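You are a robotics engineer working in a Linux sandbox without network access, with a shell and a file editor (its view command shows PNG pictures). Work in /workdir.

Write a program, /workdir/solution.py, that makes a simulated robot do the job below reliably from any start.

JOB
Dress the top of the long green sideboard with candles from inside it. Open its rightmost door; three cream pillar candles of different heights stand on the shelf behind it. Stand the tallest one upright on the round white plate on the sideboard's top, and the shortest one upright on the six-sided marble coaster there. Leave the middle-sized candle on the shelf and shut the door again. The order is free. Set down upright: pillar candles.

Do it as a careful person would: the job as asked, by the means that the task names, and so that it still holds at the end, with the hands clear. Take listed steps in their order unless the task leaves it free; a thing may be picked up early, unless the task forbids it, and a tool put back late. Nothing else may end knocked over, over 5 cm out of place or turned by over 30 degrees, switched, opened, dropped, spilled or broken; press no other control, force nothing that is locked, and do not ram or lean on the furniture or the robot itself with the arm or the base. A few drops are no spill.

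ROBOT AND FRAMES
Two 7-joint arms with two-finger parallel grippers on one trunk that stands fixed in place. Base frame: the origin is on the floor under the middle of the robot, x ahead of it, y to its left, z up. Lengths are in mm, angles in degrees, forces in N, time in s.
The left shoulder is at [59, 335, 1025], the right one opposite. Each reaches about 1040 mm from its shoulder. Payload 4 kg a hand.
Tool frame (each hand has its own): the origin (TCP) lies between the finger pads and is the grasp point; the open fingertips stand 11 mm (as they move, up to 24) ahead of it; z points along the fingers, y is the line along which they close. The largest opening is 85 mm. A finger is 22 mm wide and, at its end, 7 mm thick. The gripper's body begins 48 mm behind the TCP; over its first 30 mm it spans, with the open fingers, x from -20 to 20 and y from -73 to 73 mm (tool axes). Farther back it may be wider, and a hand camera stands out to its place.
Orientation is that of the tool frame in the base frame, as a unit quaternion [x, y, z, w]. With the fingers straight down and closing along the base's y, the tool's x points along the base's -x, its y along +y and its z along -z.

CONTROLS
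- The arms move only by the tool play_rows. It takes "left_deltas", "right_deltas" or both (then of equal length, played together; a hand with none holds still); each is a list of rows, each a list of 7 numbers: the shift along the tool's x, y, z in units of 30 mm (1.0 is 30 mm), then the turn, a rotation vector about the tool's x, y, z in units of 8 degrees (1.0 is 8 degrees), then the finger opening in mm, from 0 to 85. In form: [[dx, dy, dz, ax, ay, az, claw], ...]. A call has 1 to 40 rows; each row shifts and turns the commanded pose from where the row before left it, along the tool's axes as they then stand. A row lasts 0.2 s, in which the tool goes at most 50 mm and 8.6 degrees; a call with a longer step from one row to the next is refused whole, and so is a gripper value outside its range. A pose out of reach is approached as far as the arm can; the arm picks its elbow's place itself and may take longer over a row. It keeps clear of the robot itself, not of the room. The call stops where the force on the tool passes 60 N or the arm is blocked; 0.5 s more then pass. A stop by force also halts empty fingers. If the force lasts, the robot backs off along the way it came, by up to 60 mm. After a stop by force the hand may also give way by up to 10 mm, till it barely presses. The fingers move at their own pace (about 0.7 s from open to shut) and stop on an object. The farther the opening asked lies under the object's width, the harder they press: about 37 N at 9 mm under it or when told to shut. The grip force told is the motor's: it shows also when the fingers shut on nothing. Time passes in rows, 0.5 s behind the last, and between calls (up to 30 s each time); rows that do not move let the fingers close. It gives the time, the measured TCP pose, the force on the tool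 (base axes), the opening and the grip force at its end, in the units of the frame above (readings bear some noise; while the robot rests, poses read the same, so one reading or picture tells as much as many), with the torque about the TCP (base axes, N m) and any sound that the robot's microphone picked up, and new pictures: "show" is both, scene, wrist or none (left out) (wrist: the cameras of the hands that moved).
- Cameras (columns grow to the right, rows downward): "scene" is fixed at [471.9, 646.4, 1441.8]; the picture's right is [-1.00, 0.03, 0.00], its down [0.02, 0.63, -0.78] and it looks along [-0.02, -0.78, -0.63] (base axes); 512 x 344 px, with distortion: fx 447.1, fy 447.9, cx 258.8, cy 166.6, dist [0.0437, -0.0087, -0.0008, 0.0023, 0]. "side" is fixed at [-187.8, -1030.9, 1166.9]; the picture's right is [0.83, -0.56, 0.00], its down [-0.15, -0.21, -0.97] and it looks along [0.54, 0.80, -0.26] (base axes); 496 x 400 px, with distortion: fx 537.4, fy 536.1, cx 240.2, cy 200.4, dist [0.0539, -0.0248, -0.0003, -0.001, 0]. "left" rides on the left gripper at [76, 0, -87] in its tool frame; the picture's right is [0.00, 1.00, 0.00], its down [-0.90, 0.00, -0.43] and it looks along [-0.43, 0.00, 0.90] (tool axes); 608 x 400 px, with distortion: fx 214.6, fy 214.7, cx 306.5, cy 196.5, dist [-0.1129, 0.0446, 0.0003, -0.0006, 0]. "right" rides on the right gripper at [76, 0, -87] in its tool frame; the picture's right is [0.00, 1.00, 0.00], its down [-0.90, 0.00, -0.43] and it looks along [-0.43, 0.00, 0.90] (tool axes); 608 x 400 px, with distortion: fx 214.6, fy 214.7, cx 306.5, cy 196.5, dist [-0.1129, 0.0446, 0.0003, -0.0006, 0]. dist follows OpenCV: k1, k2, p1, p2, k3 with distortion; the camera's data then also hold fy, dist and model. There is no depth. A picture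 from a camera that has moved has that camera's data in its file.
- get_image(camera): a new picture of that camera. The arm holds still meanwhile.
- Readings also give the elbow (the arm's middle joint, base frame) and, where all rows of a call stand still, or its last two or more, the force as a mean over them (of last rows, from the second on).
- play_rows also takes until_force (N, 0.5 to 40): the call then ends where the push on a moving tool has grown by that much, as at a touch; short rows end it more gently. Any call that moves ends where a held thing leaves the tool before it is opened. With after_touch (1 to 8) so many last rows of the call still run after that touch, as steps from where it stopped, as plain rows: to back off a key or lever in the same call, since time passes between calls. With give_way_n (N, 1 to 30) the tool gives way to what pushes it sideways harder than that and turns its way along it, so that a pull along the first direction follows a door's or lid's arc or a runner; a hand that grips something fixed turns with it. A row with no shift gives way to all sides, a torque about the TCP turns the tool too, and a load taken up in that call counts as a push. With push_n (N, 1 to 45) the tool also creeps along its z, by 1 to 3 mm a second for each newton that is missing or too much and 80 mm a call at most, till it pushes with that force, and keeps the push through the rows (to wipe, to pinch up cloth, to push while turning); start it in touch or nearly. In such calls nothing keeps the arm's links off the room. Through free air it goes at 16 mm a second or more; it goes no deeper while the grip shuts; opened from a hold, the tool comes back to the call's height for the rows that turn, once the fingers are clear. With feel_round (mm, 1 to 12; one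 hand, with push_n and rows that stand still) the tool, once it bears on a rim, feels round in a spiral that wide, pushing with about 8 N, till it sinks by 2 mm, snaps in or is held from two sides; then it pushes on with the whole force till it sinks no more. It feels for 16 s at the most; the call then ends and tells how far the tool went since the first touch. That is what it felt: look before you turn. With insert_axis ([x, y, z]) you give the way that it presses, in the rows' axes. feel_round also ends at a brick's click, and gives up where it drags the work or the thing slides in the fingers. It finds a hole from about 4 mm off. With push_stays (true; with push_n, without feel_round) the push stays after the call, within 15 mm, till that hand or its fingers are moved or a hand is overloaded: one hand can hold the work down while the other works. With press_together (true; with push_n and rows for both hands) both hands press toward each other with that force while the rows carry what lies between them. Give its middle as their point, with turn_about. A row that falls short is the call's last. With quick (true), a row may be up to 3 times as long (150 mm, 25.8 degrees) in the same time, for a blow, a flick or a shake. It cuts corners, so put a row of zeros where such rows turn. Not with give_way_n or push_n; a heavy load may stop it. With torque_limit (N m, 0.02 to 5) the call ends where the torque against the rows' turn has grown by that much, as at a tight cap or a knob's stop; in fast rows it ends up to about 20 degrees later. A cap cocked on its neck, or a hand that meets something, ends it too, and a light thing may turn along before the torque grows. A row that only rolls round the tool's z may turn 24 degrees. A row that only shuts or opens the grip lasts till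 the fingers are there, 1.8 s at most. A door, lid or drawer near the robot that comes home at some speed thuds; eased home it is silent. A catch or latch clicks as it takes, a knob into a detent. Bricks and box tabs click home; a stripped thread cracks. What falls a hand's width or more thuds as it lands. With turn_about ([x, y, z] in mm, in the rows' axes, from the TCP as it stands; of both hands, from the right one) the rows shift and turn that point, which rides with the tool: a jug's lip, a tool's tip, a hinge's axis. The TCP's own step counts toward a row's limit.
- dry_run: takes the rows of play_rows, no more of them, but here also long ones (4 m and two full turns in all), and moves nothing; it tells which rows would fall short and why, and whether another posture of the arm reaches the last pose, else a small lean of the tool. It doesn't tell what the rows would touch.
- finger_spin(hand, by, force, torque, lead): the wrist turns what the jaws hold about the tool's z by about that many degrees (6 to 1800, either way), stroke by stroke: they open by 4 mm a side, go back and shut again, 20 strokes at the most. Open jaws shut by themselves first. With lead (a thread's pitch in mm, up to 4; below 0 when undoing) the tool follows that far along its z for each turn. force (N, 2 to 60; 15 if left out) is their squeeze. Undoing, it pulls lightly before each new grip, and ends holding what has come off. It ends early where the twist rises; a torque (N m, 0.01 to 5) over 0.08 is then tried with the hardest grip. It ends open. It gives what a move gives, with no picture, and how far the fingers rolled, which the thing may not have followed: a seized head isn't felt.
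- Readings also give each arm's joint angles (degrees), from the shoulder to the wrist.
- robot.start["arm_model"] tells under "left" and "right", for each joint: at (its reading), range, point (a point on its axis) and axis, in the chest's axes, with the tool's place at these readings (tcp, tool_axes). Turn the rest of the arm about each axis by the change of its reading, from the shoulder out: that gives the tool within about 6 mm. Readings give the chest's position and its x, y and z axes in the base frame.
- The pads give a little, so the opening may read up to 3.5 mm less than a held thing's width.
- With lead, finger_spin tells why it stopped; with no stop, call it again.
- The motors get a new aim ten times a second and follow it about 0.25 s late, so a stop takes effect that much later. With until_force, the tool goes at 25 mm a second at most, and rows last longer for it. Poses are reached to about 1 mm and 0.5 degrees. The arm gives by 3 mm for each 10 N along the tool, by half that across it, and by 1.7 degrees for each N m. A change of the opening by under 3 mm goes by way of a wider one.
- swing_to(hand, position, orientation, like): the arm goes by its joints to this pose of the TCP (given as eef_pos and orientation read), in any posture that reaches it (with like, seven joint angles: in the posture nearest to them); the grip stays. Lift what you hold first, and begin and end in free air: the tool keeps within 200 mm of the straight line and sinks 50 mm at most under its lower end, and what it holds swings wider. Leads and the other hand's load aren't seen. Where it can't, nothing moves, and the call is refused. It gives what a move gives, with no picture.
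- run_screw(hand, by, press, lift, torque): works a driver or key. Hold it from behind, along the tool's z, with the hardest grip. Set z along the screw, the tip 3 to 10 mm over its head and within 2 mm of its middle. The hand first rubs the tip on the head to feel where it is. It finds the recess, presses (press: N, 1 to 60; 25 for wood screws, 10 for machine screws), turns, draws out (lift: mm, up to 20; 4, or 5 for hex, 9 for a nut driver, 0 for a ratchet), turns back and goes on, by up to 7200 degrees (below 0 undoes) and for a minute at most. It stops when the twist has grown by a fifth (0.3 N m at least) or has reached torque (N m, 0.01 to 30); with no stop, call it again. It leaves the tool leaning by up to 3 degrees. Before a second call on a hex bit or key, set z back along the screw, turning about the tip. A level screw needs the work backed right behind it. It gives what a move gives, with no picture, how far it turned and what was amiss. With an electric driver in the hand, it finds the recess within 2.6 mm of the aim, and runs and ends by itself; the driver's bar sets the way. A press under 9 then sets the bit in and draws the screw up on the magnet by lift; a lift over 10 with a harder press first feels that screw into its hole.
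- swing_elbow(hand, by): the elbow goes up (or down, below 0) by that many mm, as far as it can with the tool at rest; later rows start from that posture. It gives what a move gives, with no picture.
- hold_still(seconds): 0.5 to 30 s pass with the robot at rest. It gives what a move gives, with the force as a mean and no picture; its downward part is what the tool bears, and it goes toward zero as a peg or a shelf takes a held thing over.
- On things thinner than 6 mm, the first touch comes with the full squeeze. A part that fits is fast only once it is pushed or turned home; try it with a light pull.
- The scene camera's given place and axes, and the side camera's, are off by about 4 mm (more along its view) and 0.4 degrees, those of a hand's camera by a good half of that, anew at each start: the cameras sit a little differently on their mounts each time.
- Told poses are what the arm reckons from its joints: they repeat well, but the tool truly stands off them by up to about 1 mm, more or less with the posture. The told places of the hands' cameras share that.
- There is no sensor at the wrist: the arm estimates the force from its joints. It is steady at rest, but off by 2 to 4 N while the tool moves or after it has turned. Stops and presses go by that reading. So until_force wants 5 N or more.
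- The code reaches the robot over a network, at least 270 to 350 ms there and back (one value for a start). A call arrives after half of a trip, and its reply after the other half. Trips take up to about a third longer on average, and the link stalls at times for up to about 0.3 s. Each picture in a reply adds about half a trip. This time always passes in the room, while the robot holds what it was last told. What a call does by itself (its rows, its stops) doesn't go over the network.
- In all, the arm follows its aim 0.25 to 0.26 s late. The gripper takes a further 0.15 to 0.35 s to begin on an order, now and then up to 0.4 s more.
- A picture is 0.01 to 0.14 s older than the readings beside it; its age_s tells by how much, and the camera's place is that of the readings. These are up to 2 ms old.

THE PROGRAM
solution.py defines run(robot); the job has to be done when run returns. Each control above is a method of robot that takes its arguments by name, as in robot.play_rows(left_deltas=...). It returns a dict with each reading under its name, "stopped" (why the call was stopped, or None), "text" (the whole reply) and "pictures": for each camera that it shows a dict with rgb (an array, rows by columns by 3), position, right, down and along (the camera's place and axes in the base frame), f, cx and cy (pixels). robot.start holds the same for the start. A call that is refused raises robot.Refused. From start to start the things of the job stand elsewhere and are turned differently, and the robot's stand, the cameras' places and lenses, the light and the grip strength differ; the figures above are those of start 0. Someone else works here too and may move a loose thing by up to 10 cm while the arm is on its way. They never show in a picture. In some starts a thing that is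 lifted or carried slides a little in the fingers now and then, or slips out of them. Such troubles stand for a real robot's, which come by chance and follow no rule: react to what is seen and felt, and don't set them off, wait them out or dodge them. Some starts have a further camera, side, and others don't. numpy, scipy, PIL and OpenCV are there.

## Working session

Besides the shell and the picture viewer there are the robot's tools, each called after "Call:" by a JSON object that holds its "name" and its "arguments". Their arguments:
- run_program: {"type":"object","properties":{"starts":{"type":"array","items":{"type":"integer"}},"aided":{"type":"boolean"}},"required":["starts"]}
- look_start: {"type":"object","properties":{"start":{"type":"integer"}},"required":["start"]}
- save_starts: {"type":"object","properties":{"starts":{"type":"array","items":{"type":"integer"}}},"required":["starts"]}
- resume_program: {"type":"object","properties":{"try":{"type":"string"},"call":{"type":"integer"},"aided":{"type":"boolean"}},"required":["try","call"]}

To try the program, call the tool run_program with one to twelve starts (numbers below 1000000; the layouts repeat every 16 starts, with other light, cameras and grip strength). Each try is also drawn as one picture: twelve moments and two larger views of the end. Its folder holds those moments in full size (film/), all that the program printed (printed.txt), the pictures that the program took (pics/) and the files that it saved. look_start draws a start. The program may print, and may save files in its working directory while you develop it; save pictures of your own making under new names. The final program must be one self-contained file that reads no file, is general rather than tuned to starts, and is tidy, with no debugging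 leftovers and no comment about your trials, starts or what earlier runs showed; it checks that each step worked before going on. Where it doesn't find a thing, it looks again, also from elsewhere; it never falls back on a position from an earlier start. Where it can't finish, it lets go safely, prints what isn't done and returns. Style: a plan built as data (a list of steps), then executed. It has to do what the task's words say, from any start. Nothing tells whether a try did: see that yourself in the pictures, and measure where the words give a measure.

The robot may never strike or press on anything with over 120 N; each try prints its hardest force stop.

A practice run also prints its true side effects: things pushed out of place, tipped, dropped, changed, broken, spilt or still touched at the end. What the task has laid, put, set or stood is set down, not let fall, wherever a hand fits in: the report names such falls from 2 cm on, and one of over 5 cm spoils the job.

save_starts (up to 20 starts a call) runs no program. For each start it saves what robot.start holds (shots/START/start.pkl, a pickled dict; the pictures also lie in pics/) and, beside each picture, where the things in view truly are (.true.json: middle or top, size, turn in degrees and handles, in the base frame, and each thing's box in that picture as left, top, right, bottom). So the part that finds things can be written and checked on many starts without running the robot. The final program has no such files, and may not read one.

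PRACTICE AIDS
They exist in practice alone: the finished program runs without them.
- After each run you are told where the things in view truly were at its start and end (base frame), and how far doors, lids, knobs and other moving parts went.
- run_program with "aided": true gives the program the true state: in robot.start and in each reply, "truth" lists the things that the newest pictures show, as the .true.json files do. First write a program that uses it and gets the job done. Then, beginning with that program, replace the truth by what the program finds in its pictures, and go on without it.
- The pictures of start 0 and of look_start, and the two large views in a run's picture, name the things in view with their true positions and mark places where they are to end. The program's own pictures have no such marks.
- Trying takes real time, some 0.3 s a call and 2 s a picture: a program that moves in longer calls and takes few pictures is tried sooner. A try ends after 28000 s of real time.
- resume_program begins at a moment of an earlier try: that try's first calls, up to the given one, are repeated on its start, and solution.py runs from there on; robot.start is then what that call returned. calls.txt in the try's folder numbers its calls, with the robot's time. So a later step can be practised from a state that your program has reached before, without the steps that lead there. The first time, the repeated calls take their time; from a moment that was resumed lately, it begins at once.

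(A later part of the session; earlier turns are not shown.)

```bash
cd /workdir/dev; cat p4_drive.py
```

```text
# ---------------------------------------------------------------- driving the robot

def other_hand(hand):
    return HANDS[1 - HANDS.index(hand)]


class Driver:
    """Moves the arms and takes pictures, all in the sideboard's frame."""

    def __init__(self, robot):
        self.robot = robot
        self.reading = robot.start
        self.rng = np.random.default_rng(1)
        self.asked_gap = dict.fromkeys(HANDS, OPEN_GAP)
        self.loads = {}
        self.set_site(Site())

    def set_site(self, site):
        self.site = site
        self.aimed = {}
        self.arms = {hand: Arm(self.robot.start, hand, site) for hand in HANDS}

    def posture(self, hand):
        return np.array(self.reading[f"{hand}_joint angles"], float)

    def gap(self, hand):
        return self.reading[f"{hand}_finger_gap"]

    def force(self, hand):
        return np.array(self.reading[f"{hand}_wrist_force"]) @ self.site.axes

    def pose(self, hand):
        axes = Rotation.from_quat(self.reading[f"{hand}_orientation"]).as_matrix()
        return self.site.from_base(self.reading[f"{hand}_eef_pos"]), self.site.axes.T @ axes

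    def aim(self, hand):
        """The pose that the next rows start from: the last one asked for if it was reached, else the present one."""
        pose = self.pose(hand)
        aimed = self.aimed.get(hand, pose)
        return aimed if length(aimed[0] - pose[0]) < 5 else pose

    def volume(self, hand, grow=0.0):
        """The balls that cover an arm and what it holds."""
        tcp, axes = self.pose(hand)
        load = [(*(tcp + axes @ middle), CANDLE_RADIUS + 6 + grow) for middle in self.loads.get(hand, ())]
        return np.vstack([self.arms[hand].volume(self.posture(hand), self.gap(hand), grow), *load])

    def play(self, hand, rows, **options):
        """Play rows in calls of at most 40; tell why they were stopped, or None."""
        for first in range(0, len(rows), 40):
            part = [[float(x) for x in (*row, self.asked_gap[hand])] for row in rows[first:first + 40]]
            self.reading = self.robot.play_rows(**{f"{hand}_deltas": part}, **options)
            if self.reading["stopped"]:
                self.aimed.pop(hand, None)
                return self.reading["stopped"]
        return None

    def glide(self, hand, poses, stride=30.0, ease=True, **options):
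        """Lead the tool straight through the poses, by at most `stride` mm a row."""
        (tcp, axes), rows = self.aim(hand), []
        for goal, goal_axes in poses:
            shift, turn = goal - tcp, turn_between(axes, goal_axes)
            count = max(length(shift) / stride, np.degrees(length(turn)) / min(7.5, stride / 3))
            paces = np.ones(int(count) + 1)
            if ease:
                paces = np.r_[0.2, 0.55, paces, 0.55, 0.2] if count > 1.5 else np.r_[0.5, 1.0, 0.5]
            for share in paces / paces.sum():
                rows.append(np.r_[share * shift @ axes / 30, np.degrees(share * turn @ axes) / 8])
                axes = Rotation.from_rotvec(share * turn).as_matrix() @ axes
            tcp = tcp + shift
        self.aimed[hand] = tcp, axes
        return self.play(hand, rows, **options)

    def move(self, hand, poses, stride=30.0, ease=True):
        """Glide, and make sure that the tool arrived."""
        stopped = self.glide(hand, poses, stride, ease)
        missed = length(self.pose(hand)[0] - poses[-1][0])
        if stopped or missed > 8:
            raise Failure(f"the {hand} hand ended {missed:.0f} mm from its goal ({stopped or 'out of reach'})")

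    def set_gap(self, hand, gap):
        if gap != self.asked_gap[hand] or abs(gap - self.gap(hand)) > 3:
            self.asked_gap[hand] = gap
            self.play(hand, [np.zeros(6)])
        return self.gap(hand)

    def swing(self, hand, postures):
        """Swing through the postures; tell whether the arm followed them."""
        arm = self.arms[hand]
        self.aimed.pop(hand, None)
        for goal in postures:
            for q in split_swing(arm, self.posture(hand), goal):
                tcp, axes = (part[0] for part in arm.pose(q[None])[:2])
                try:
                    self.reading = self.robot.swing_to(
                        hand=hand, position=self.site.to_base(tcp).tolist(), like=q.tolist(),
                        orientation=Rotation.from_matrix(self.site.axes @ axes).as_quat().tolist())
                except self.robot.Refused:
                    return False
                if self.reading["stopped"] or np.abs(self.posture(hand) - q).max() > 12:
                    return False
        return True

    def look(self, camera):
        return self.view(self.robot.get_image(camera=camera)["pictures"][camera], camera)

    def view(self, picture, camera):
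        """A picture with the parts that the arms hide marked as unseen."""
        view = View(picture, self.site)
        corners = direction(*grid(np.arange(0, 360, 45), (-70, -25, 25, 70)).T)
        for hand in HANDS:
            if hand != camera:
                for ball in self.volume(hand, 3):
                    view.hide(ball[:3] + ball[3] * corners)
            elif hand not in self.loads:
                view.hide_jaws(self.gap(hand))
        return view
```

```bash
cd /workdir/dev; cat p5_job.py; cat d_log.py
```

```text
# ---------------------------------------------------------------- the job

CANDLES = ("tallest", "middle", "shortest")
DOOR_OUTLOOK = Outlook(vectors(0.0, TAB_V + np.array([-250, 0, 200]), DOOR_TOP_Z), (260, 380), (45, 75), (-40, 40))
TOP_OUTLOOK = Outlook(vectors(150.0, np.array([20, 260, 500]), TOP_Z), (330, 480), (50, 80), (-70, 70))
SHELF_OUTLOOK = Outlook(vectors(190.0, np.array([70, 280, 470]), SHELF_Z + 60), (300, 430), (16, 32), (-25, 25))


def stand_outlook(stand, at):
    sights = vectors(*at, stand.rim_z) + stand.radius * direction(np.arange(0, 360, 60))
    return Outlook(sights, (260, 560), (28, 65), (-110, 110))


class Job(Driver):
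    """The steps of the job, and what is known about the room so far."""

    def __init__(self, robot):
        super().__init__(robot)
        self.door = 0.0
        self.candles = {}
        self.stands = {}

    def room(self, without=None, idle=None, slack=0.0):
        """The room as now known, less one candle and with an idle arm in it."""
        posts = [candle.post(slack) for name, candle in self.candles.items() if name != without]
        posts += [(*at, STANDS[name].radius, TOP_Z, STANDS[name].rim_z) for name, at in self.stands.items()]
        return Room(self.site, self.door, tuple(posts), self.volume(idle, 10) if idle else None)

    def room_for(self, hand, keep_out):
        room = self.room(idle=other_hand(hand))
        return replace(room, balls=np.vstack([room.balls, *keep_out]))

    # Getting an arm somewhere.

    def travel(self, hand, posture):
        """Swing an empty hand to a posture by a clear path; tell whether it got there."""
        for _ in range(3):
            room = self.room(idle=other_hand(hand))
            path = find_swing(self.arms[hand], self.posture(hand), posture, room, OPEN_GAP, self.rng)
            if path is None:
                return False
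            if self.swing(hand, path):
                return True
        return False

    def take_post(self, hands, outlook, shunned=(), keep_out=(), blockers=None):
        """Bring the camera of one of the hands to an outlook; tell which hand, or None."""
        batches = []
        for hand in hands:
            room = self.room_for(hand, keep_out)
            batches.append(view_routes(self.arms[hand], self.posture(hand), room, outlook,
                                       room.balls if blockers is None else blockers, shunned, self.rng))
        for route in best_first(batches)[:6]:
            self.set_gap(route["hand"], OPEN_GAP)
            if self.travel(route["hand"], route["start"]):
                return route["hand"]
        return None

    def search(self, what, find, outlook, first=(), hands=HANDS):
        """What `find` makes of the first picture that shows the thing, taken here and then elsewhere."""
        shunned = []
        for camera in (*first, None, None, None, None):
            camera = camera or self.take_post(hands, outlook, shunned)
            if camera:
                view = self.look(camera)
                found = find(view)
                if found is not None:
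                    return found
                shunned.append(view.eye)
        raise Failure(f"could not find {what}")

    def make_way(self, hand, keep_out):
        """Take an arm out of the room that the other one is about to use."""
        arm, now, room = self.arms[hand], self.posture(hand), self.room_for(hand, [keep_out])
        if arm.margin(now[None], replace(room, posts=(), door=None))[0] >= 10:
            return True
        spread = np.array([45, 25, 25, 25, 25, 25, 10]) * self.rng.uniform(0.3, 1.3, (1500, 1))
        q = np.vstack([now + self.rng.normal(0, spread), arm.home + self.rng.normal(0, spread)])
        tcp = self.site.to_base(arm.pose(q)[0])
        q = q[(arm.margin(q, room) > 40) & (tcp[:, 2] > 850) & (tcp[:, 0] > 100)]
        return any(self.travel(hand, goal) for goal in q[np.argsort(joint_travel(q, now))[:5]])

    def start_route(self, routes, watched=None):
        """Clear the way for the first route that can be begun, go to its start and return it."""
        for route in routes[:8]:
            hand, idle = route["hand"], other_hand(route["hand"])
            arm = self.arms[hand]
            path = find_swing(arm, self.posture(hand), route["start"], self.room(), OPEN_GAP, self.rng)
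            if path is None:
                continue
            path = [self.posture(hand), *path]
            passed = [np.linspace(a, b, int(joint_travel(a, b) / 10) + 2) for a, b in zip(path, path[1:])]
            keep_out = arm.volume(np.vstack([route["postures"], *passed]), grow=25)
            if (watched and self.watch(idle, watched, route, keep_out)) or self.make_way(idle, keep_out):
                self.set_gap(hand, route["gap"])
                if self.travel(hand, route["start"]):
                    return route
        return None

    def watch(self, hand, name, route, keep_out):
        """Post a hand where it sees a stand while the other hand's candle hovers over it."""
        worker = self.arms[route["hand"]]
        hover = worker.approach(route["q"][None], *grip_pose(route, route["over"]), 4)
        load = [(*(route["over"][:3] + z * UP), CANDLE_RADIUS) for z in (20, 60, 100)]
        outlook = stand_outlook(STANDS[name], self.stands[name])
        return self.take_post([hand], outlook, (), [keep_out], np.vstack([worker.volume(hover), *load]))

    def rest(self):
        """Take both arms back to where they began, or at least up and away from the furniture."""
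        for hand in (*HANDS, *HANDS):
            if joint_travel(self.posture(hand), self.arms[hand].home) > 10 and hand not in self.loads:
                self.set_gap(hand, OPEN_GAP)
                self.travel(hand, self.arms[hand].home)

    # The sideboard and its door.

    def find_sideboard(self):
        pictures = self.robot.start["pictures"]
        site = find_site([self.view(picture, camera) for camera, picture in pictures.items()])
        for turn in (30, -60):
            if site is None:
                for hand in HANDS:
                    tcp, axes = self.pose(hand)
                    self.move(hand, [(tcp + (-30, 0, 30), about_z(turn) @ axes)])
                site = find_site([self.look(camera) for camera in pictures])
        if site is None:
            raise Failure("could not find the sideboard")
        self.set_site(site)
        self.set_site(self.search("the rightmost door", fit_site, DOOR_OUTLOOK))

    def door_plans(self, angles):
        """The routes to the first of these door angles that can be reached with room to spare."""
        found = []
        for angle in angles:
            routes = best_first(door_routes(self.arms[hand], self.posture(hand), self.room(), self.door, angle,
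                                            self.rng) for hand in HANDS)
            found += [{**route, "angle": angle} for route in routes[:6]]
            if routes and routes[0]["margin"] >= 9:
                break
        return sorted(found, key=lambda route: -route["worth"] - 0.3 * route["angle"])

    def see_door(self, hand):
        sights = vectors(0.0, TAB_V + np.array([-150, 0, 30]), DOOR_TOP_Z) @ about_z(self.door).T
        return self.search("the door's tab", lambda view: find_door(view, self.door),
                           Outlook(sights, (220, 360), (55, 85), (-60, 120)), [hand])

    def lead_door(self, angles):
        """Take the tab, lead the door round its hinge and let go; tell how far it stands from its goal."""
        route = self.start_route(self.door_plans(angles))
        if route is None:
            raise Failure("neither arm has a clear way to the door's tab")
        hand, grip = route["hand"], (route["pitch"], route["roll"])
        planned, self.door = self.door, self.see_door(hand)
        if abs(self.door - planned) > 3 or joint_travel(self.posture(hand), route["start"]) > 40:
            return np.inf
        try:
            self.move(hand, [tab_pose(self.door, *grip, 25)], 20)
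            stopped = self.glide(hand, [tab_pose(self.door, *grip)], 4, until_force=12)
            if not stopped and abs(self.set_gap(hand, 0.0) - TAB_WIDTH) < 5:
                self.follow_arc(hand, grip, route["angle"])
        finally:
            self.set_gap(hand, TAB_GAP)
            tcp, axes = self.pose(hand)
            self.move(hand, [(tcp - 75 * axes[:, 2], axes)], 15)
        self.door = self.see_door(hand)
        return abs(self.door - route["angle"])

    def follow_arc(self, hand, grip, goal):
        """Lead the held tab in short arcs, giving way between them to any pull along the door."""
        slack, last = 0.0, max(goal, 1.5)

        def held(angle):
            tcp, axes = tab_pose(angle, *grip)
            return tcp + slack * direction(angle + 90), axes

        while self.door != last:
            sense = np.sign(last - self.door)
            end = last if abs(last - self.door) < 14 else self.door + 11 * sense
            angles = [self.door]
            while angles[-1] != end:
                pace = min(1.8, 0.25 + 0.25 * abs(angles[-1]), 0.5 + 0.5 * abs(angles[-1] - self.door),
                           0.5 + 0.5 * abs(end - angles[-1]))
                angles.append(end if abs(end - angles[-1]) < pace else angles[-1] + pace * sense)
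            stopped = self.glide(hand, [held(angle) for angle in angles[1:]], 30, ease=False)
            tcp, shut = self.pose(hand)[0], tab_pose(0.0, *grip)[0]
            reached = np.degrees(np.arctan2(-tcp[0], tcp[1]) - np.arctan2(-shut[0], shut[1]))
            if stopped or abs(reached - end) > 1.5 or abs(self.gap(hand) - TAB_WIDTH) > 6:
                self.door = max(reached, 0.0)
                return
            self.door = end
            slack += 0.1 * self.force(hand) @ direction(end + 90)
        if goal < last:
            self.glide(hand, [held(goal - 0.8)], 1.5, ease=False, until_force=10)
            self.door = goal

    def open_door(self):
        for _ in range(4):
            if self.lead_door(np.arange(widest_door(self.room()), max(self.door - 1, 49), -4)) < 6:
                return
        raise Failure("the door did not open")

    def shut_door(self):
        for _ in range(4):
            if self.lead_door([0.0]) < 0.8:
                return
        raise Failure("the door did not shut")

    # The candles and their stands.

    def find_stands(self):
        def find(view):
            for name, stand in STANDS.items():
                at = find_stand(view, stand, self.room().posts if name in self.stands else ())
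                if at is not None:
                    found[name] = at
            return found if len(found) == len(STANDS) else None

        found = {}
        self.stands = self.search("the plate and the coaster", find, TOP_OUTLOOK)

    def see_stand(self, name, first, hands=HANDS):
        """Look anew where a stand is, and give the spot on it for a candle's foot."""
        stand, standing = STANDS[name], [candle for candle in self.candles.values() if not candle.inside]
        self.stands[name] = self.search(f"the {name}", lambda view: find_stand(view, stand, standing),
                                        stand_outlook(stand, self.stands[name]), first, hands)
        return np.r_[self.stands[name], stand.bed_z]

    def find_candles(self, first=()):
        """Find the candles that stand on the shelf, and tell them apart by their heights."""
        names = [name for name in CANDLES if name not in self.candles or self.candles[name].inside]

        def find(view):
            found = sorted(find_shelf_candles(view), key=lambda candle: -candle.height)
            if len(found) == len(names) and np.all(np.diff([candle.height for candle in found]) < -10):
                return dict(zip(names, found))
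            return None

        self.candles.update(self.search("the candles on the shelf", find, SHELF_OUTLOOK, first))

    def is_placed(self, name, stand, first=()):
        """Look whether a candle stands upright in the middle of a stand."""
        candle = self.candles[name]
        if candle.inside:
            return False
        outlook = Outlook(candle.foot + np.outer((0, 0.5, 1), UP) * candle.height, (230, 420), (25, 55), (-70, 70))
        self.candles[name] = self.search(f"the {name} candle on the top", lambda view: fit_candle(view, candle),
                                         outlook, first)
        return length(self.candles[name].foot - self.see_stand(stand, first)) < STANDS[stand].leeway

    def start_errand(self, name, stand):
        """Go to the start of the best route for a candle.

        A route straight to the stand is better than one that first brings the candle to a roomier
        spot on the shelf, and either is better than one that may brush a neighbour.
        """
        candle = self.candles[name]
        goals = [(np.r_[self.stands[stand], STANDS[stand].bed_z][None], stand)]
        if candle.inside:
            goals.append((free_spots(self.room(name), SHELF_Z, candle.foot), None))
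        for slack, gap, least in ((0.0, OPEN_GAP, 4.0), (7.0, HELD_GAP + 9, LEAST)):
            for spots, target in goals:
                routes = best_first(fetch_routes(self.arms[hand], self.posture(hand), self.room(name, slack=slack),
                                                 candle, spots, gap, self.rng) for hand in HANDS if len(spots))
                route = self.start_route([route for route in routes if route["margin"] >= least], target)
                if route is not None:
                    return Errand(self, route, name, target)
        raise Failure(f"neither arm has a clear way for the {name} candle")

    def fetch(self, name, stand):
        """Stand a candle on a stand, starting afresh whenever something changes on the way."""
        trouble = "it does not stand in the middle"
        for _ in range(7):
            errand = self.start_errand(name, stand)
            cameras = (errand.hand, other_hand(errand.hand))
            try:
                errand.run()
            except Failure as failure:
                trouble = failure
                errand.turn_back()
            if self.candles[name].inside:
                self.find_candles(cameras[:1])
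            elif self.is_placed(name, stand, cameras):
                return
        raise Failure(trouble)


class Errand:
    """One hand's trip with one candle, to a stand or, with no stand, to a roomier spot on the shelf."""

    def __init__(self, job, route, name, stand):
        self.job, self.route, self.name, self.stand = job, route, name, stand
        self.hand = route["hand"]
        self.height = job.candles[name].height
        self.grip = {key: route[key] for key in ("rise", "ahead", "pitch", "roll")}
        self.place = route["entry"]
        self.trail = [job.pose(self.hand)]
        self.taken_at = None

    def run(self):
        self.close_in()
        self.lift()
        for leg in ("drawn", "outside", "raised") if self.stand else ("drawn", "before", "over"):
            if leg in self.route:
                self.go(self.route[leg], 25)
        place = self.hover() if self.stand else self.route["down"]
        self.set_down(place)
        tcp, axes = self.job.pose(self.hand)
        self.trail = [(tcp + drawn_back(place, 110, LIFT)[:3] - place[:3], axes)]
        self.job.move(self.hand, self.trail, 15)

    def go(self, place, stride):
        pose = grip_pose(self.grip, place)
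        self.job.move(self.hand, [pose], stride)
        self.place = place
        self.trail.append(pose)

    def holds(self):
        return self.job.asked_gap[self.hand] < HELD_GAP and abs(self.job.gap(self.hand) - HELD_GAP) < 6

    def close_in(self):
        """Bring the open fingers round the candle in short steps, with a look before each."""
        job, route, planned = self.job, self.route, self.job.candles[self.name]
        count = int(length(route["entry"] - route["stand off"]) / 60) + 2
        places = [*np.linspace(route["entry"], route["stand off"], count)[1:],
                  *(drawn_back(route["grip"], back) for back in (85, 50, 0) if back < route["reach"])]
        for place in places:
            seen = fit_candle(job.look(self.hand), job.candles[self.name])
            if seen is None or length(seen.foot - planned.foot) > 12:
                raise Failure(f"the {self.name} candle is not where it was")
            job.candles[self.name], self.height = seen, seen.height
            self.go(place + np.r_[seen.foot - planned.foot, 0.0], 15)

    def lift(self):
        """Grip the candle and lift it; where it slides in the fingers, grip it anew."""
        job, place, planned = self.job, self.place, self.grip
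        self.taken_at = len(self.trail), place
        for tries_left in (2, 1, 0):
            job.set_gap(self.hand, CANDLE_SQUEEZE)
            if not self.holds():
                raise Failure(f"the fingers closed on no candle")
            self.go(drawn_back(place, 0, LIFT), 8)
            self.check_grip()
            if not tries_left or self.grip["rise"] - planned["rise"] < 0.5 * LIFT:
                return
            self.set_down(place)
            self.grip = planned
            self.go(place, 8)

    def check_grip(self):
        """See how the candle now sits between the fingers."""
        job = self.job
        if not self.holds():
            raise Failure(f"the {self.name} candle slipped from the fingers")
        self.grip = fit_grip(job.look(self.hand), job.pose(self.hand), self.grip, self.height) or self.grip
        centres = vectors(self.grip["ahead"], 0.0, np.linspace(15, self.height - 15, 5) - self.grip["rise"])
        job.loads[self.hand] = centres @ tool_axes(0.0, self.grip["pitch"], self.grip["roll"])

    def hover(self):
        """Bring the candle upright over the stand as that now lies, and give the place to set it down."""
        job, idle = self.job, other_hand(self.hand)
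        arm, route = job.arms[self.hand], None
        for _ in range(5):
            self.check_grip()
            spot = job.see_stand(self.stand, [idle], [idle])
            if route is not None:
                place = np.r_[spot, route["last"]]
                over = drawn_back(place, 0, CARRY_Z - spot[2])
                (tcp, axes), (now, now_axes) = grip_pose(self.grip, over), job.pose(self.hand)
                if length(tcp - now) < 20 and np.degrees(length(turn_between(now_axes, axes))) < 6:
                    self.go(drawn_back(over, 0, -15), 10)
                    return place
            routes = placing_routes(arm, job.posture(self.hand), job.room(self.name), self.grip, self.place,
                                    self.height, spot[None])
            route = next(routes.ranked(), None)
            if route is None or not job.make_way(idle, arm.volume(route["postures"], grow=20)):
                raise Failure(f"the {self.hand} arm has no clear way to the {self.stand}")
            for leg in ("before", "over") if route["lead_in"] else ("over",):
                self.go(route[leg], 20)
        raise Failure(f"the {self.stand} does not stay in one place")

    def set_down(self, place):
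        """Lower the candle till something bears it, and only then open the fingers."""
        job = self.job
        expected = grip_pose(self.grip, place)[0][2]
        for _ in range(4):
            tcp, axes = job.aim(self.hand)
            touched = job.glide(self.hand, [(vectors(*tcp[:2], expected - 14), axes)], 2.5, ease=False, until_force=8)
            reached = job.pose(self.hand)[0][2]
            if not touched or not self.holds() or reached < expected + 3 or tcp[2] - reached < 2:
                break
        if not touched:
            raise Failure(f"nothing bears the {self.name} candle")
        job.set_gap(self.hand, self.route["gap"] if place is self.taken_at[1] else OPEN_GAP)
        job.loads.pop(self.hand, None)
        job.candles[self.name] = Candle(*place[:3], self.height)

    def turn_back(self):
        """Go back along the trail; a candle that is still held is first put where it was taken."""
        job = self.job
        if self.holds():
            count, place = self.taken_at
            for pose in self.trail[:count - 1:-1]:
                job.move(self.hand, [pose], 15)
            del self.trail[count:]
            self.set_down(place)
        job.loads.pop(self.hand, None)
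        job.set_gap(self.hand, self.route["gap"])
        for pose in self.trail[::-1]:
            job.move(self.hand, [pose], 20)


# ---------------------------------------------------------------- the plan

@dataclass(frozen=True)
class Step:
    """A step of the plan. Later steps need a vital one; one that may wait is tried again after the next."""
    words: str
    action: object
    arguments: tuple = ()
    vital: bool = False
    may_wait: bool = False


PLAN = [
    Step("find the sideboard", Job.find_sideboard, vital=True),
    Step("find the plate and the coaster", Job.find_stands, vital=True),
    Step("open the rightmost door", Job.open_door, vital=True),
    Step("find the three candles", Job.find_candles, vital=True),
    Step("stand the tallest candle on the plate", Job.fetch, ("tallest", "plate"), may_wait=True),
    Step("stand the shortest candle on the coaster", Job.fetch, ("shortest", "coaster")),
    Step("shut the door", Job.shut_door),
    Step("take the hands clear", Job.rest),
]


def run(robot):
    job, steps = Job(robot), list(PLAN)
    while steps:
        step = steps.pop(0)
        try:
            step.action(job, *step.arguments)
        except Failure as failure:
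            if step.may_wait:
                steps.insert(1, replace(step, may_wait=False))
                continue
            print(f"Not done: {step.words} ({failure}).")
            if step.vital or job.loads:
                break
    for step in steps:
        print(f"Not done: {step.words}.")

# ---- development only: logging wrapper
import pickle as _pk, time as _time, sys as _sys
_log = open('log.txt', 'w')
def LOG(*a):
    print(*a, file=_log, flush=True)
def _f(x, n=0):
    return '[' + ' '.join(f'{v:.{n}f}' for v in np.ravel(x)) + ']'
class Spy:
    def __init__(s, robot):
        s.r = robot; s.start = robot.start; s.Refused = robot.Refused; s.truth = {}; s.n = 0; s.job = None; s.last = robot.start; s.calls = 0; s.seen = {}; globals()['SPY'] = s
        s.note(robot.start)
    def note(s, r):
        for t in r.get('truth', []) or []: s.truth[t['name']] = t
    def where(s):
        f = _sys._getframe(2); names = []
        while f:
            if f.f_code.co_name not in ('play', 'glide', '<genexpr>', '<module>', 'run', '_run') and 'self' in f.f_locals and isinstance(f.f_locals['self'], (Driver, Errand)): names.append(f.f_code.co_name)
            f = f.f_back
        return '<'.join([n for n in names if n not in ('look', 'move', 'go', '_new_start', 'travel')][:3])
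    def told(s, w, h, r):
        s.last = r; s.note(r); s.calls += 1
        j = s.job
        extra = [l for l in r['text'].split('\n') if not l.startswith(('t:', 'left_', 'right_', 'chest', 'left joints', 'right joints'))]
        aim = j.aimed.get(h)
        LOG(s.calls, f"t={r['t']}", w, h[0], _f(j.site.from_base(r[h + '_eef_pos']), 1), 'e=%.1f' % length(aim[0] - j.site.from_base(r[h + '_eef_pos'])) if aim else '', 'F', _f(np.array(r[h + '_wrist_force']) @ j.site.axes), 'gap', r[h + '_finger_gap'], 'q', _f(r[h + '_joint angles']), r['stopped'] or '', ' | '.join(extra))
    def play_rows(s, **k):
        r = s.r.play_rows(**k); s.told(s.where(), 'left' if 'left_deltas' in k else 'right', r); return r
    def hold_still(s, **k):
        r = s.r.hold_still(**k); s.told(s.where(), 'left', r); return r
    def swing_to(s, **k):
        try: r = s.r.swing_to(**k)
        except s.r.Refused as e:
            LOG('REFUSED', s.where(), e, _f(k['like'])); raise
        s.told(s.where() + ' dq=%.0f' % np.abs(np.array(r[k['hand'] + '_joint angles']) - k['like']).max(), k['hand'], r); return r
    def get_image(s, **k):
        r = s.r.get_image(**k); s.note(r); s.n += 1; s.calls += 1
        w = s.where(); j = s.job; ex = []
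        for t in r.get('truth', []) or []:
            if any(x in t['name'] for x in ('candle', 'plate', 'coaster')):
                c = j.site.from_base(t['centre']); old = s.seen.get(t['name']); s.seen[t['name']] = c
                near = [h for h in HANDS if length(j.pose(h)[0] - c) < 90 and 'candle' in t['name']]
                if near: ex.append(f"{t['name'][:5]}-tcp{_f(c - j.pose(near[0])[0])} tilt{t.get('tilt')} z{t['foot_top_z'][0]:.0f}")
                elif old is not None and length(old - c) > 3: ex.append(f"MOVED {t['name']} {_f(old)}->{_f(c)} tilt{t.get('tilt')}")
        LOG(s.calls, 'look', s.n, k['camera'], w, *ex)
        p = dict(r['pictures'][k['camera']]); p['png'] = cv2.imencode('.png', p.pop('rgb'))[1]
        j = s.job
        _pk.dump(dict(pic=p, cam=k['camera'], where=w, truth=dict(s.truth), reading={a: b for a, b in s.last.items() if a != 'pictures'}, model=s.start['arm_model'],
                      site=(j.site.x, j.site.y, j.site.yaw), door=j.door, candles={n: (c.u, c.v, c.z, c.height) for n, c in j.candles.items()}, stands=dict(j.stands), loads=dict(j.loads), errand=getattr(s, 'errand', None) and dict(grip=s.errand.grip, name=s.errand.name, height=s.errand.height, hand=s.errand.hand)), open(f'look{s.n:02d}.pkl', 'wb'))
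        return r
_init, _start_route, _run = Job.__init__, Job.start_route, run
def _new_init(self, robot):
    robot.job = self; _init(self, robot)
def _new_start(self, routes, *a, **k):
    r = _start_route(self, routes, *a, **k)
    if r is None: LOG('ROUTE none of', len(routes)); return r
    LOG('ROUTE', r['hand'], ' '.join(f'{n}={v:.0f}' for n, v in r.items() if np.ndim(v) == 0 and n != 'hand'), 'end', _f(r['q']), 'cpu %.0f' % _time.process_time())
    return r
Job.__init__, Job.start_route = _new_init, _new_start
_einit = Errand.__init__
def _new_einit(self, *a):
    _einit(self, *a); SPY.errand = self
Errand.__init__ = _new_einit
Failure.__init__ = lambda self, *a: (LOG('FAILURE', *a), Exception.__init__(self, *a))[1]
def run(robot):
    _run(Spy(robot)); LOG('END cpu %.0f' % _time.process_time())
```

```bash
cd /workdir/dev; for f in ev.py lk.py t_mc.py vt.py t_site.py t_vis.py d_truth.py layouts.py mont.py; do echo "#### $f"; cat $f; done; ls ../runs | tail -30; ls ../
```

```text
#### ev.py
import sys,re,glob
for pat in sys.argv[1:]:
  for d in sorted(glob.glob(f'/workdir/runs/{pat}*/log.txt'),key=lambda f:(f.split('_')[0],int(re.search(r'start(\d+)',f)[1]))):
    out=[]; last={}
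    for l in open(d):
        l=l.strip(); n=l.split()[0]
        if l.startswith('ROUTE') and 'angle' not in l:
            g=dict(re.findall(r'(\w+)=(-?\d+)',l)); out.append('R('+l.split()[1][0]+' '+' '.join(k[0]+g[k] for k in('margin','heading','pitch','roll','under','gap') if k in g)+')' if g else l); last={}
        elif l.startswith(('FAILURE','REFUSED')): out.append(l[:110])
        elif l.startswith('END'): out.append(l)
        for m in re.finditer(r'MOVED (\w+).*?(\[.*?\]->\[.*?\] tilt\d+)',l):
            if True: out.append(f'{n}:MOVED {m[1]} {m[2]}')
        m=re.search(r'(\w+) ?-tcp\[(.*?)\] tilt(\d+) z(\d+)',l)
        if m and 'check_grip' in l:
            z=float(m[2].split()[2]); k=m[1]
            if k not in last: last[k]=z
            if abs(z-last[k])>3 or int(m[3])>1 or ('lift' in l and int(m[4])<485): out.append(f'{n}:slide {k} {m[2]} t{m[3]} z{m[4]}'); last[k]=z
        if ' t=' in l:
            tail=l.split(']')[-1].strip()
            if tail and not ('set_down' in l and 'force on the tool changed' in tail) and not ('follow_arc' in l and 'force on the tool changed' in tail): out.append(f'{n}:{l.split()[2]} {tail[:130]}')
    print(d.split('/')[-2].replace('start',''),' | '.join(out))
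#### lk.py
import pickle,cv2,numpy as np,sys
def loadlook(f):
    d=pickle.load(open(f,'rb')); d['pic']['rgb']=cv2.imdecode(d['pic'].pop('png'),1); return d
def tile(ims,cols,out='/tmp/m.png'):
    h=max(i.shape[0] for i in ims); w=max(i.shape[1] for i in ims)
    M=np.zeros((h*((len(ims)+cols-1)//cols),w*cols,3),np.uint8)
    for k,i in enumerate(ims): M[k//cols*h:k//cols*h+i.shape[0],k%cols*w:k%cols*w+i.shape[1]]=i
    cv2.imwrite(out,M[...,::-1])
if __name__=='__main__':
    cols=int(sys.argv[1]); sc=float(sys.argv[2]); ims=[]
    for f in sys.argv[3:]:
        d=loadlook(f); im=cv2.resize((255*(d['pic']['rgb']/255.)**.7).astype(np.uint8),None,fx=sc,fy=sc,interpolation=cv2.INTER_AREA)
        cv2.putText(im,f.split('runs/')[-1].replace('start','').replace('look','')[:-4]+' '+d['cam'][0],(3,12),0,.4,(255,255,0)); ims.append(im)
    tile(ims,cols); print('ok',len(ims))
#### t_mc.py
import sys,time
exec(open('p1_geo.py').read()+open('p2_plan.py').read())
from layouts import *
np.set_printoptions(precision=0,suppress=True,linewidth=200)
DOORS={0:69,45:80,-45:73}
def solve(arms,site,ang,c,others,spot,stands,rng):
    for slack,gap in((0,85),(7,79)):
        room=Room(site,ang,tuple(o.post(slack) for o in others)+stands)
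        r=best_first([fetch_routes(arms[h],arms[h].home,room,c,spot[None],gap,rng) for h in HANDS])
        if r and (r[0]['margin']>4 or slack): return slack,r[0]
    return None,None
def show(x):
    return f"sl{x[0]} {x[1]['hand'][0]} "+' '.join(f"{k[:3]}={x[1][k]:.0f}" for k in('margin','heading','pitch','roll','under','ahead','reach','bearing','last')) if x[1] else 'NONE'
if __name__=='__main__':
  which,n=sys.argv[1],int(sys.argv[2])
  for s in map(int,sys.argv[3:]):
    st=pickle.load(open(f'../shots/{s}/start.pkl','rb')); P,y,pl,co=layout(s); site=Site(P[0],P[1],y)
    arms={h:Arm(st,h,site) for h in HANDS}; rng=np.random.default_rng(s); prng=np.random.default_rng(100+s)
    tall=Candle(*C[s][0],475,140);short=Candle(*C[s][1],475,75);mid=Candle(187,280,475,100)
    stands=((*pl[:2],100,760,779),(*co[:2],50,760,768))
    for k in range(max(n,1)):
      for w in which:
        c,o,spot=(tall,[short,mid],np.r_[pl[:2],766]) if w=='t' else (short,[mid,Candle(*pl[:2],766,140)],np.r_[co[:2],768])
        while n:
            p=c.foot+prng.uniform(60,100)*direction(prng.uniform(0,360))
            if p[0]>120 and p[1]>55 and all(length(p-x.foot)>80 for x in o): c=replace(c,u=p[0],v=p[1]); break
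        t=time.time(); x=solve(arms,site,DOORS[y],c,o,spot,stands,rng)
        print(s,w,c.foot[:2],show(x),'%.0fs'%(time.time()-t),flush=True)
#### vt.py
import sys,time,glob,pickle
sys.path.insert(0,'/workdir/dev')
exec(open('/workdir/dev/p1_geo.py').read()+open('/workdir/dev/p2_plan.py').read()+open('/workdir/dev/p3_vision.py').read()+open('/workdir/dev/p4_drive.py').read())
from lk import loadlook,tile
np.set_printoptions(precision=1,suppress=True,linewidth=200)
class FakeRobot:
    def __init__(s,start): s.start=start
def driver(start,site=None):
    d=Driver(FakeRobot(start))
    if site: d.set_site(site)
    return d
def load(f,site=None):
    k=loadlook(f); st=dict(k['reading']); st['arm_model']=k['model']
    d=driver(st,site or Site(*k['site'])); d.loads=k['loads']
    return k,d,d.view(k['pic'],k['cam'])
def canvas(view,rgb,sc=1,mask=True):
    im=(255*(rgb/255.)**.75)
    if mask: im[view.clear==0]=im[view.clear==0]*.6+(60,0,60)
    return cv2.resize(im.astype(np.uint8),None,fx=sc,fy=sc,interpolation=cv2.INTER_CUBIC)
def draw(im,view,lines,col=(255,0,0),sc=1):
    for l in lines:
        p=(view.project(np.reshape(l,(-1,3)))+.5+.5j)*sc-.5-.5j
        cv2.polylines(im,[np.clip(vectors(p.real,p.imag)*16,-1e6,1e6).astype(np.int32)],False,col,1,cv2.LINE_AA,4)
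#### t_site.py
exec(open('/workdir/dev/vt.py').read())
from layouts import frame
def err(T,S): return f"{T.from_base(S.to_base(np.array([0,TAB_V,0])))[:2]-(0,TAB_V)} {S.yaw-T.yaw:.1f}" if S else 'NONE'
for s in map(int,sys.argv[1:]):
    st=pickle.load(open(f'/workdir/shots/{s}/start.pkl','rb')); P,y=frame(s%16); T=Site(P[0],P[1],y)
    out=[]; d=driver(st); t=time.time()
    for c in ('left','right','scene'):
        S=find_site(d.view(st['pictures'][c],c),(span(600,400,9),span(50,600,9),span(0,75,15))); out.append('| %.2f '%SCORE[0]+err(T,S))
    print(s,y,*out,'%.0fs'%(time.time()-t),sep=' ')
#### t_vis.py
exec(open('/workdir/dev/vt.py').read())
import re,collections
from multiprocessing import Pool
NAMES={'tallest':'tall pillar candle','middle':'medium pillar candle','shortest':'short pillar candle'}
def truth_candle(k,site,name):
    t=k['truth'][NAMES[name]]; c=site.from_base(t['centre']); return Candle(c[0],c[1],t['foot_top_z'][0],t['size'][2]),t
def true_site(k):
    d=k['truth']['fourth sideboard door']; P=np.array(d['pivot']); H=np.array(d['handles'][0])
    return Site(P[0],P[1],round((np.degrees(np.arctan2(*(H-P)[1::-1]))-92.45-d['now'])/5)*5)
def one(f,show=False):
    k=loadlook(f); w=k['where']; out=[]; rng=np.random.default_rng(0)
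    kind=next((x for x in ('find_sideboard','see_door','find_stands','see_stand','find_candles','close_in','check_grip','is_placed') if x in w),None)
    if kind is None or (ONLY and kind not in ONLY): return out
    k,d,v=load(f,true_site(k)); site=d.site; t0=time.time(); lines=[]
    def add(kind,err,extra=''): out.append((kind,f[14:-4],SCORE[0],None if err is None else np.atleast_1d(err),extra,time.time()-t0))
    if kind=='find_sideboard':
        S=find_site(v,(span(0,40,6),span(505,40,6),span(0,4,4))); add('site',S and np.r_[site.from_base(S.to_base(np.array([0,TAB_V,0])))[:2]-(0,TAB_V),S.yaw-site.yaw])
    elif kind=='see_door':
        a=find_door(v); add('door',None if a is None else a-k['truth']['fourth sideboard door']['now'])
    elif kind in('find_stands','see_stand'):
        e=k['errand']
        for name in (STANDS if kind=='find_stands' else ['plate' if e['name']=='tallest' else 'coaster']):
            for c in k['candles'].values():
                if c[2]>700: v.hide_candle(Candle(*c))
            at=find_stand(v,STANDS[name],None if kind=='find_stands' else k['stands'][name]+rng.normal(0,3,2)); T=site.from_base(k['truth']['side plate' if name=='plate' else 'marble coaster']['centre'])[:2]
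            add(name+('' if kind=='find_stands' else '-placed' if 'is_placed' in w else '-hover'),None if at is None else at-T)
            if at is not None: lines.append(vectors(*at,STANDS[name].rim_z)+STANDS[name].radius*direction(np.arange(0,361,10)))
    elif kind=='find_candles':
        SCORES.clear(); found=find_shelf_candles(v); left=list(found)
        for c in found: lines+=candle_outline(v.eye,c.foot[None],c.height)
        for n in NAMES:
            if NAMES[n] not in k['truth']: continue
            T,_=truth_candle(k,site,n)
            if abs(T.z-SHELF_Z)>5: continue
            c=next((c for c in found if length(c.foot-T.foot)<40),None); SCORE[0]=SCORES[found.index(c)] if c else SCORES[-1]
            add('shelf' if 'fetch' not in w else 'reshelf',c and np.r_[(c.foot-T.foot)[:2],c.height-T.height],n)
            if c: left.remove(c)
        for c in left: SCORE[0]=SCORES[found.index(c)]; add('FALSE',np.r_[c.foot[:2],c.height])
        SCORE[0]=SCORES[-1]; add('reject',[0])
    elif kind in('close_in','is_placed'):
        n=k['errand']['name']; T,_=truth_candle(k,site,n); G=Candle(*k['candles'][n]); G=replace(G,u=G.u+rng.normal(0,3),v=G.v+rng.normal(0,3),height=G.height+rng.normal(0,1.5))
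        c=fit_candle(v,G)
        if c: lines+=candle_outline(v.eye,c.foot[None],c.height)
        if length(T.foot-G.foot)>25: add('moved',[0 if c is None else 99])
        else: add(kind+('-near' if length(v.eye-T.foot)<230 and kind=='close_in' else ''),c and np.r_[(c.foot-T.foot)[:2],c.height-T.height],n)
    elif kind=='check_grip':
        e=k['errand']; T,t=truth_candle(k,site,e['name']); pose=d.pose(e['hand']); d.loads={e['hand']:[]}; v=d.view(k['pic'],k['cam'])
        g=fit_grip(v,pose,e['grip'],e['height'])
        if g:
            up=pose[1]@tool_axes(0.,g['pitch'],g['roll']).T; foot=pose[0]+up@(g['ahead'],0,-g['rise']); lines+=candle_outline(v.eye,foot[None],e['height'],up[None])
            dc=(foot+up[:,2]*e['height']/2-site.from_base(t['centre']))@up; tilt=np.degrees(np.arcsin(length(up[:2,2])))
        add('grip-'+('in' if T.z<700 else 'out')+('180' if e['grip']['roll'] else ''),g and np.r_[dc[0],dc[2],tilt-t['tilt']],f"{e['name']} tilt {t['tilt']}")
    if show:
        im=canvas(v,k['pic']['rgb'],1,False); draw(im,v,lines); cv2.putText(im,f[14:-4]+' %.2f'%SCORE[0],(3,12),0,.45,(255,255,0)); return im
    return out
ONLY=[]
import os
exec(os.environ.get('SET',''))
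if __name__=='__main__':
    if sys.argv[1]=='show':
        ims=[one(f'/workdir/runs/{f}.pkl',True) for f in sys.argv[2:]]; tile([cv2.resize(i,None,fx=.85,fy=.85,interpolation=cv2.INTER_AREA) for i in ims],3); print('ok'); sys.exit()
    ONLY=sys.argv[2:]
    fs=sorted(glob.glob(f'/workdir/runs/{sys.argv[1]}/look*.pkl'))
    with Pool(2) as P: res=sum(P.map(one,fs,4),[])
    by=collections.defaultdict(list)
    for r in res: by[r[0]].append(r)
    for kind,rs in sorted(by.items()):
        ok=[r for r in rs if r[3] is not None]; E=np.array([r[3] for r in ok]); S=np.array([r[2] for r in ok])
        print(f'== {kind}: {len(ok)}/{len(rs)}','' if not ok else f'score {S.min():.2f}/{np.median(S):.2f}/{S.max():.2f} mean {np.median(E,0)} sd {E.std(0)} t {np.mean([r[5] for r in rs]):.1f}')
        lim=1 if kind=='door' else 6
        bad=[r for r in rs if r[3] is None or np.abs(r[3]).max()>lim]
        for r in sorted(bad,key=lambda r:-99 if r[3] is None else -np.abs(r[3]).max())[:int(os.environ.get('N',3))]: print('   ',r[1],'%.2f'%r[2],r[3],r[4])
        if len(bad)>3: print('    ...',len(bad))
#### d_truth.py

# ---- development only: perception from truth
class View:
    def __init__(s, picture, site, *a): s.site = site; s.eye = site.from_base(picture['position'])
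def find_site(*a):
    d = SPY.truth['fourth sideboard door']; P = np.array(d['pivot']); H = np.array(d['handles'][0])
    return Site(P[0], P[1], round((np.degrees(np.arctan2(*(H - P)[1::-1])) - 92.45 - d['now']) / 5) * 5)
fit_site = find_site
def _candles(view):
    return [Candle(*view.site.from_base(t['centre'])[:2], t['foot_top_z'][0], t['size'][2]) for n, t in SPY.truth.items() if 'candle' in n and t['tilt'] < 20]
def find_door(view, guess): return SPY.truth['fourth sideboard door']['now']
def find_stand(view, stand, *a): return view.site.from_base(SPY.truth['marble coaster' if stand.corners else 'side plate']['centre'])[:2]
def find_shelf_candles(view): return [c for c in _candles(view) if abs(c.z - SHELF_Z) < 5]
def fit_candle(view, guess): return next((c for c in _candles(view) if length(c.foot - guess.foot) < 25), None)
def fit_grip(view, pose, grip, height):
    c = min(_candles(view), key=lambda c: abs(c.height - height))
    t = [t for n, t in SPY.truth.items() if 'candle' in n and t['size'][2] == c.height][0]
    return {**grip, 'rise': pose[0][2] - t['centre'][2] + height / 2}
#### layouts.py
import json,glob,re,pickle,numpy as np
from viz import frame
from base import rz
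def layout(s):
    P,y=frame(s); th={}
    for f in glob.glob(f'/workdir/shots/{s%16}/pics/*.true.json'):
        for t in json.load(open(f))['things']: th[t['name']]=rz(-y)@(np.array(t['centre'])-P)
    return P,y,th['side plate'],th['marble coaster']
C={0:((211,135),(192,424)),1:((210,113),(211,426)),2:((217,113),(186,446)),3:((175,111),(195,427)),10:((186,113),(206,414)),
4:((156,180),(178,372)),5:((184,107),(209,375)),6:((177,133),(165,436)),7:((153,100),(190,382)),8:((175,83),(161,404)),11:((154,182),(188,465)),12:((156,81),(185,371)),
9:((213,190),(213,385)),13:((200,110),(190,420)),14:((200,110),(190,420)),15:((200,110),(190,420))}
#### mont.py
import sys
from PIL import Image, ImageDraw
out, cols, *fs = sys.argv[1:]
cols=int(cols)
ims=[Image.open(f).convert('RGB') for f in fs]
w=max(i.size[0] for i in ims); h=max(i.size[1] for i in ims)
M=Image.new('RGB',(w*cols,h*((len(ims)+cols-1)//cols)))
for i,(im,f) in enumerate(zip(ims,fs)):
    ImageDraw.Draw(im).text((3,3),f[-32:],fill=(255,255,0))
    M.paste(im,((i%cols)*w,(i//cols)*h))
M.save(out)
004_start9
005_start0
005_start4
005_start9
006_start0
006_start1
006_start2
006_start3
006_start4
006_start5
006_start6
006_start7
007_start4
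008_start13
008_start14
008_start15
008_start9
009_start0
009_start1
009_start10
009_start11
009_start12
009_start18
009_start19
009_start20
009_start23
009_start5
009_start6
009_start8
010_start6
dev
pics
runs
shots
solution.py
start0
```

View /workdir/start0/pics/000_side.png

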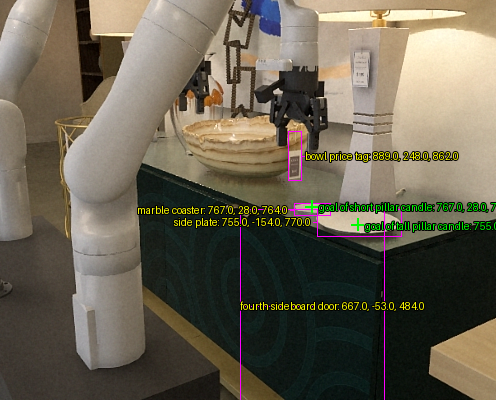

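```bash
cd /workdir; ls runs/010_start6 runs/010_start6/film; cat runs/010_start6/log.txt | cut -c1-170 | awk 'NR%1==0' | head -90
```

```text
runs/010_start6:
calls.txt
film
film.png
printed.txt
solution.py

runs/010_start6/film:
00_0s.png
01_19s.png
02_36s.png
03_47s.png
04_68s.png
05_88s.png
06_105s.png
07_127s.png
08_156s.png
09_175s.png
10_209s.png
11_241s.pngcat: runs/010_start6/log.txt: No such file or directory
```

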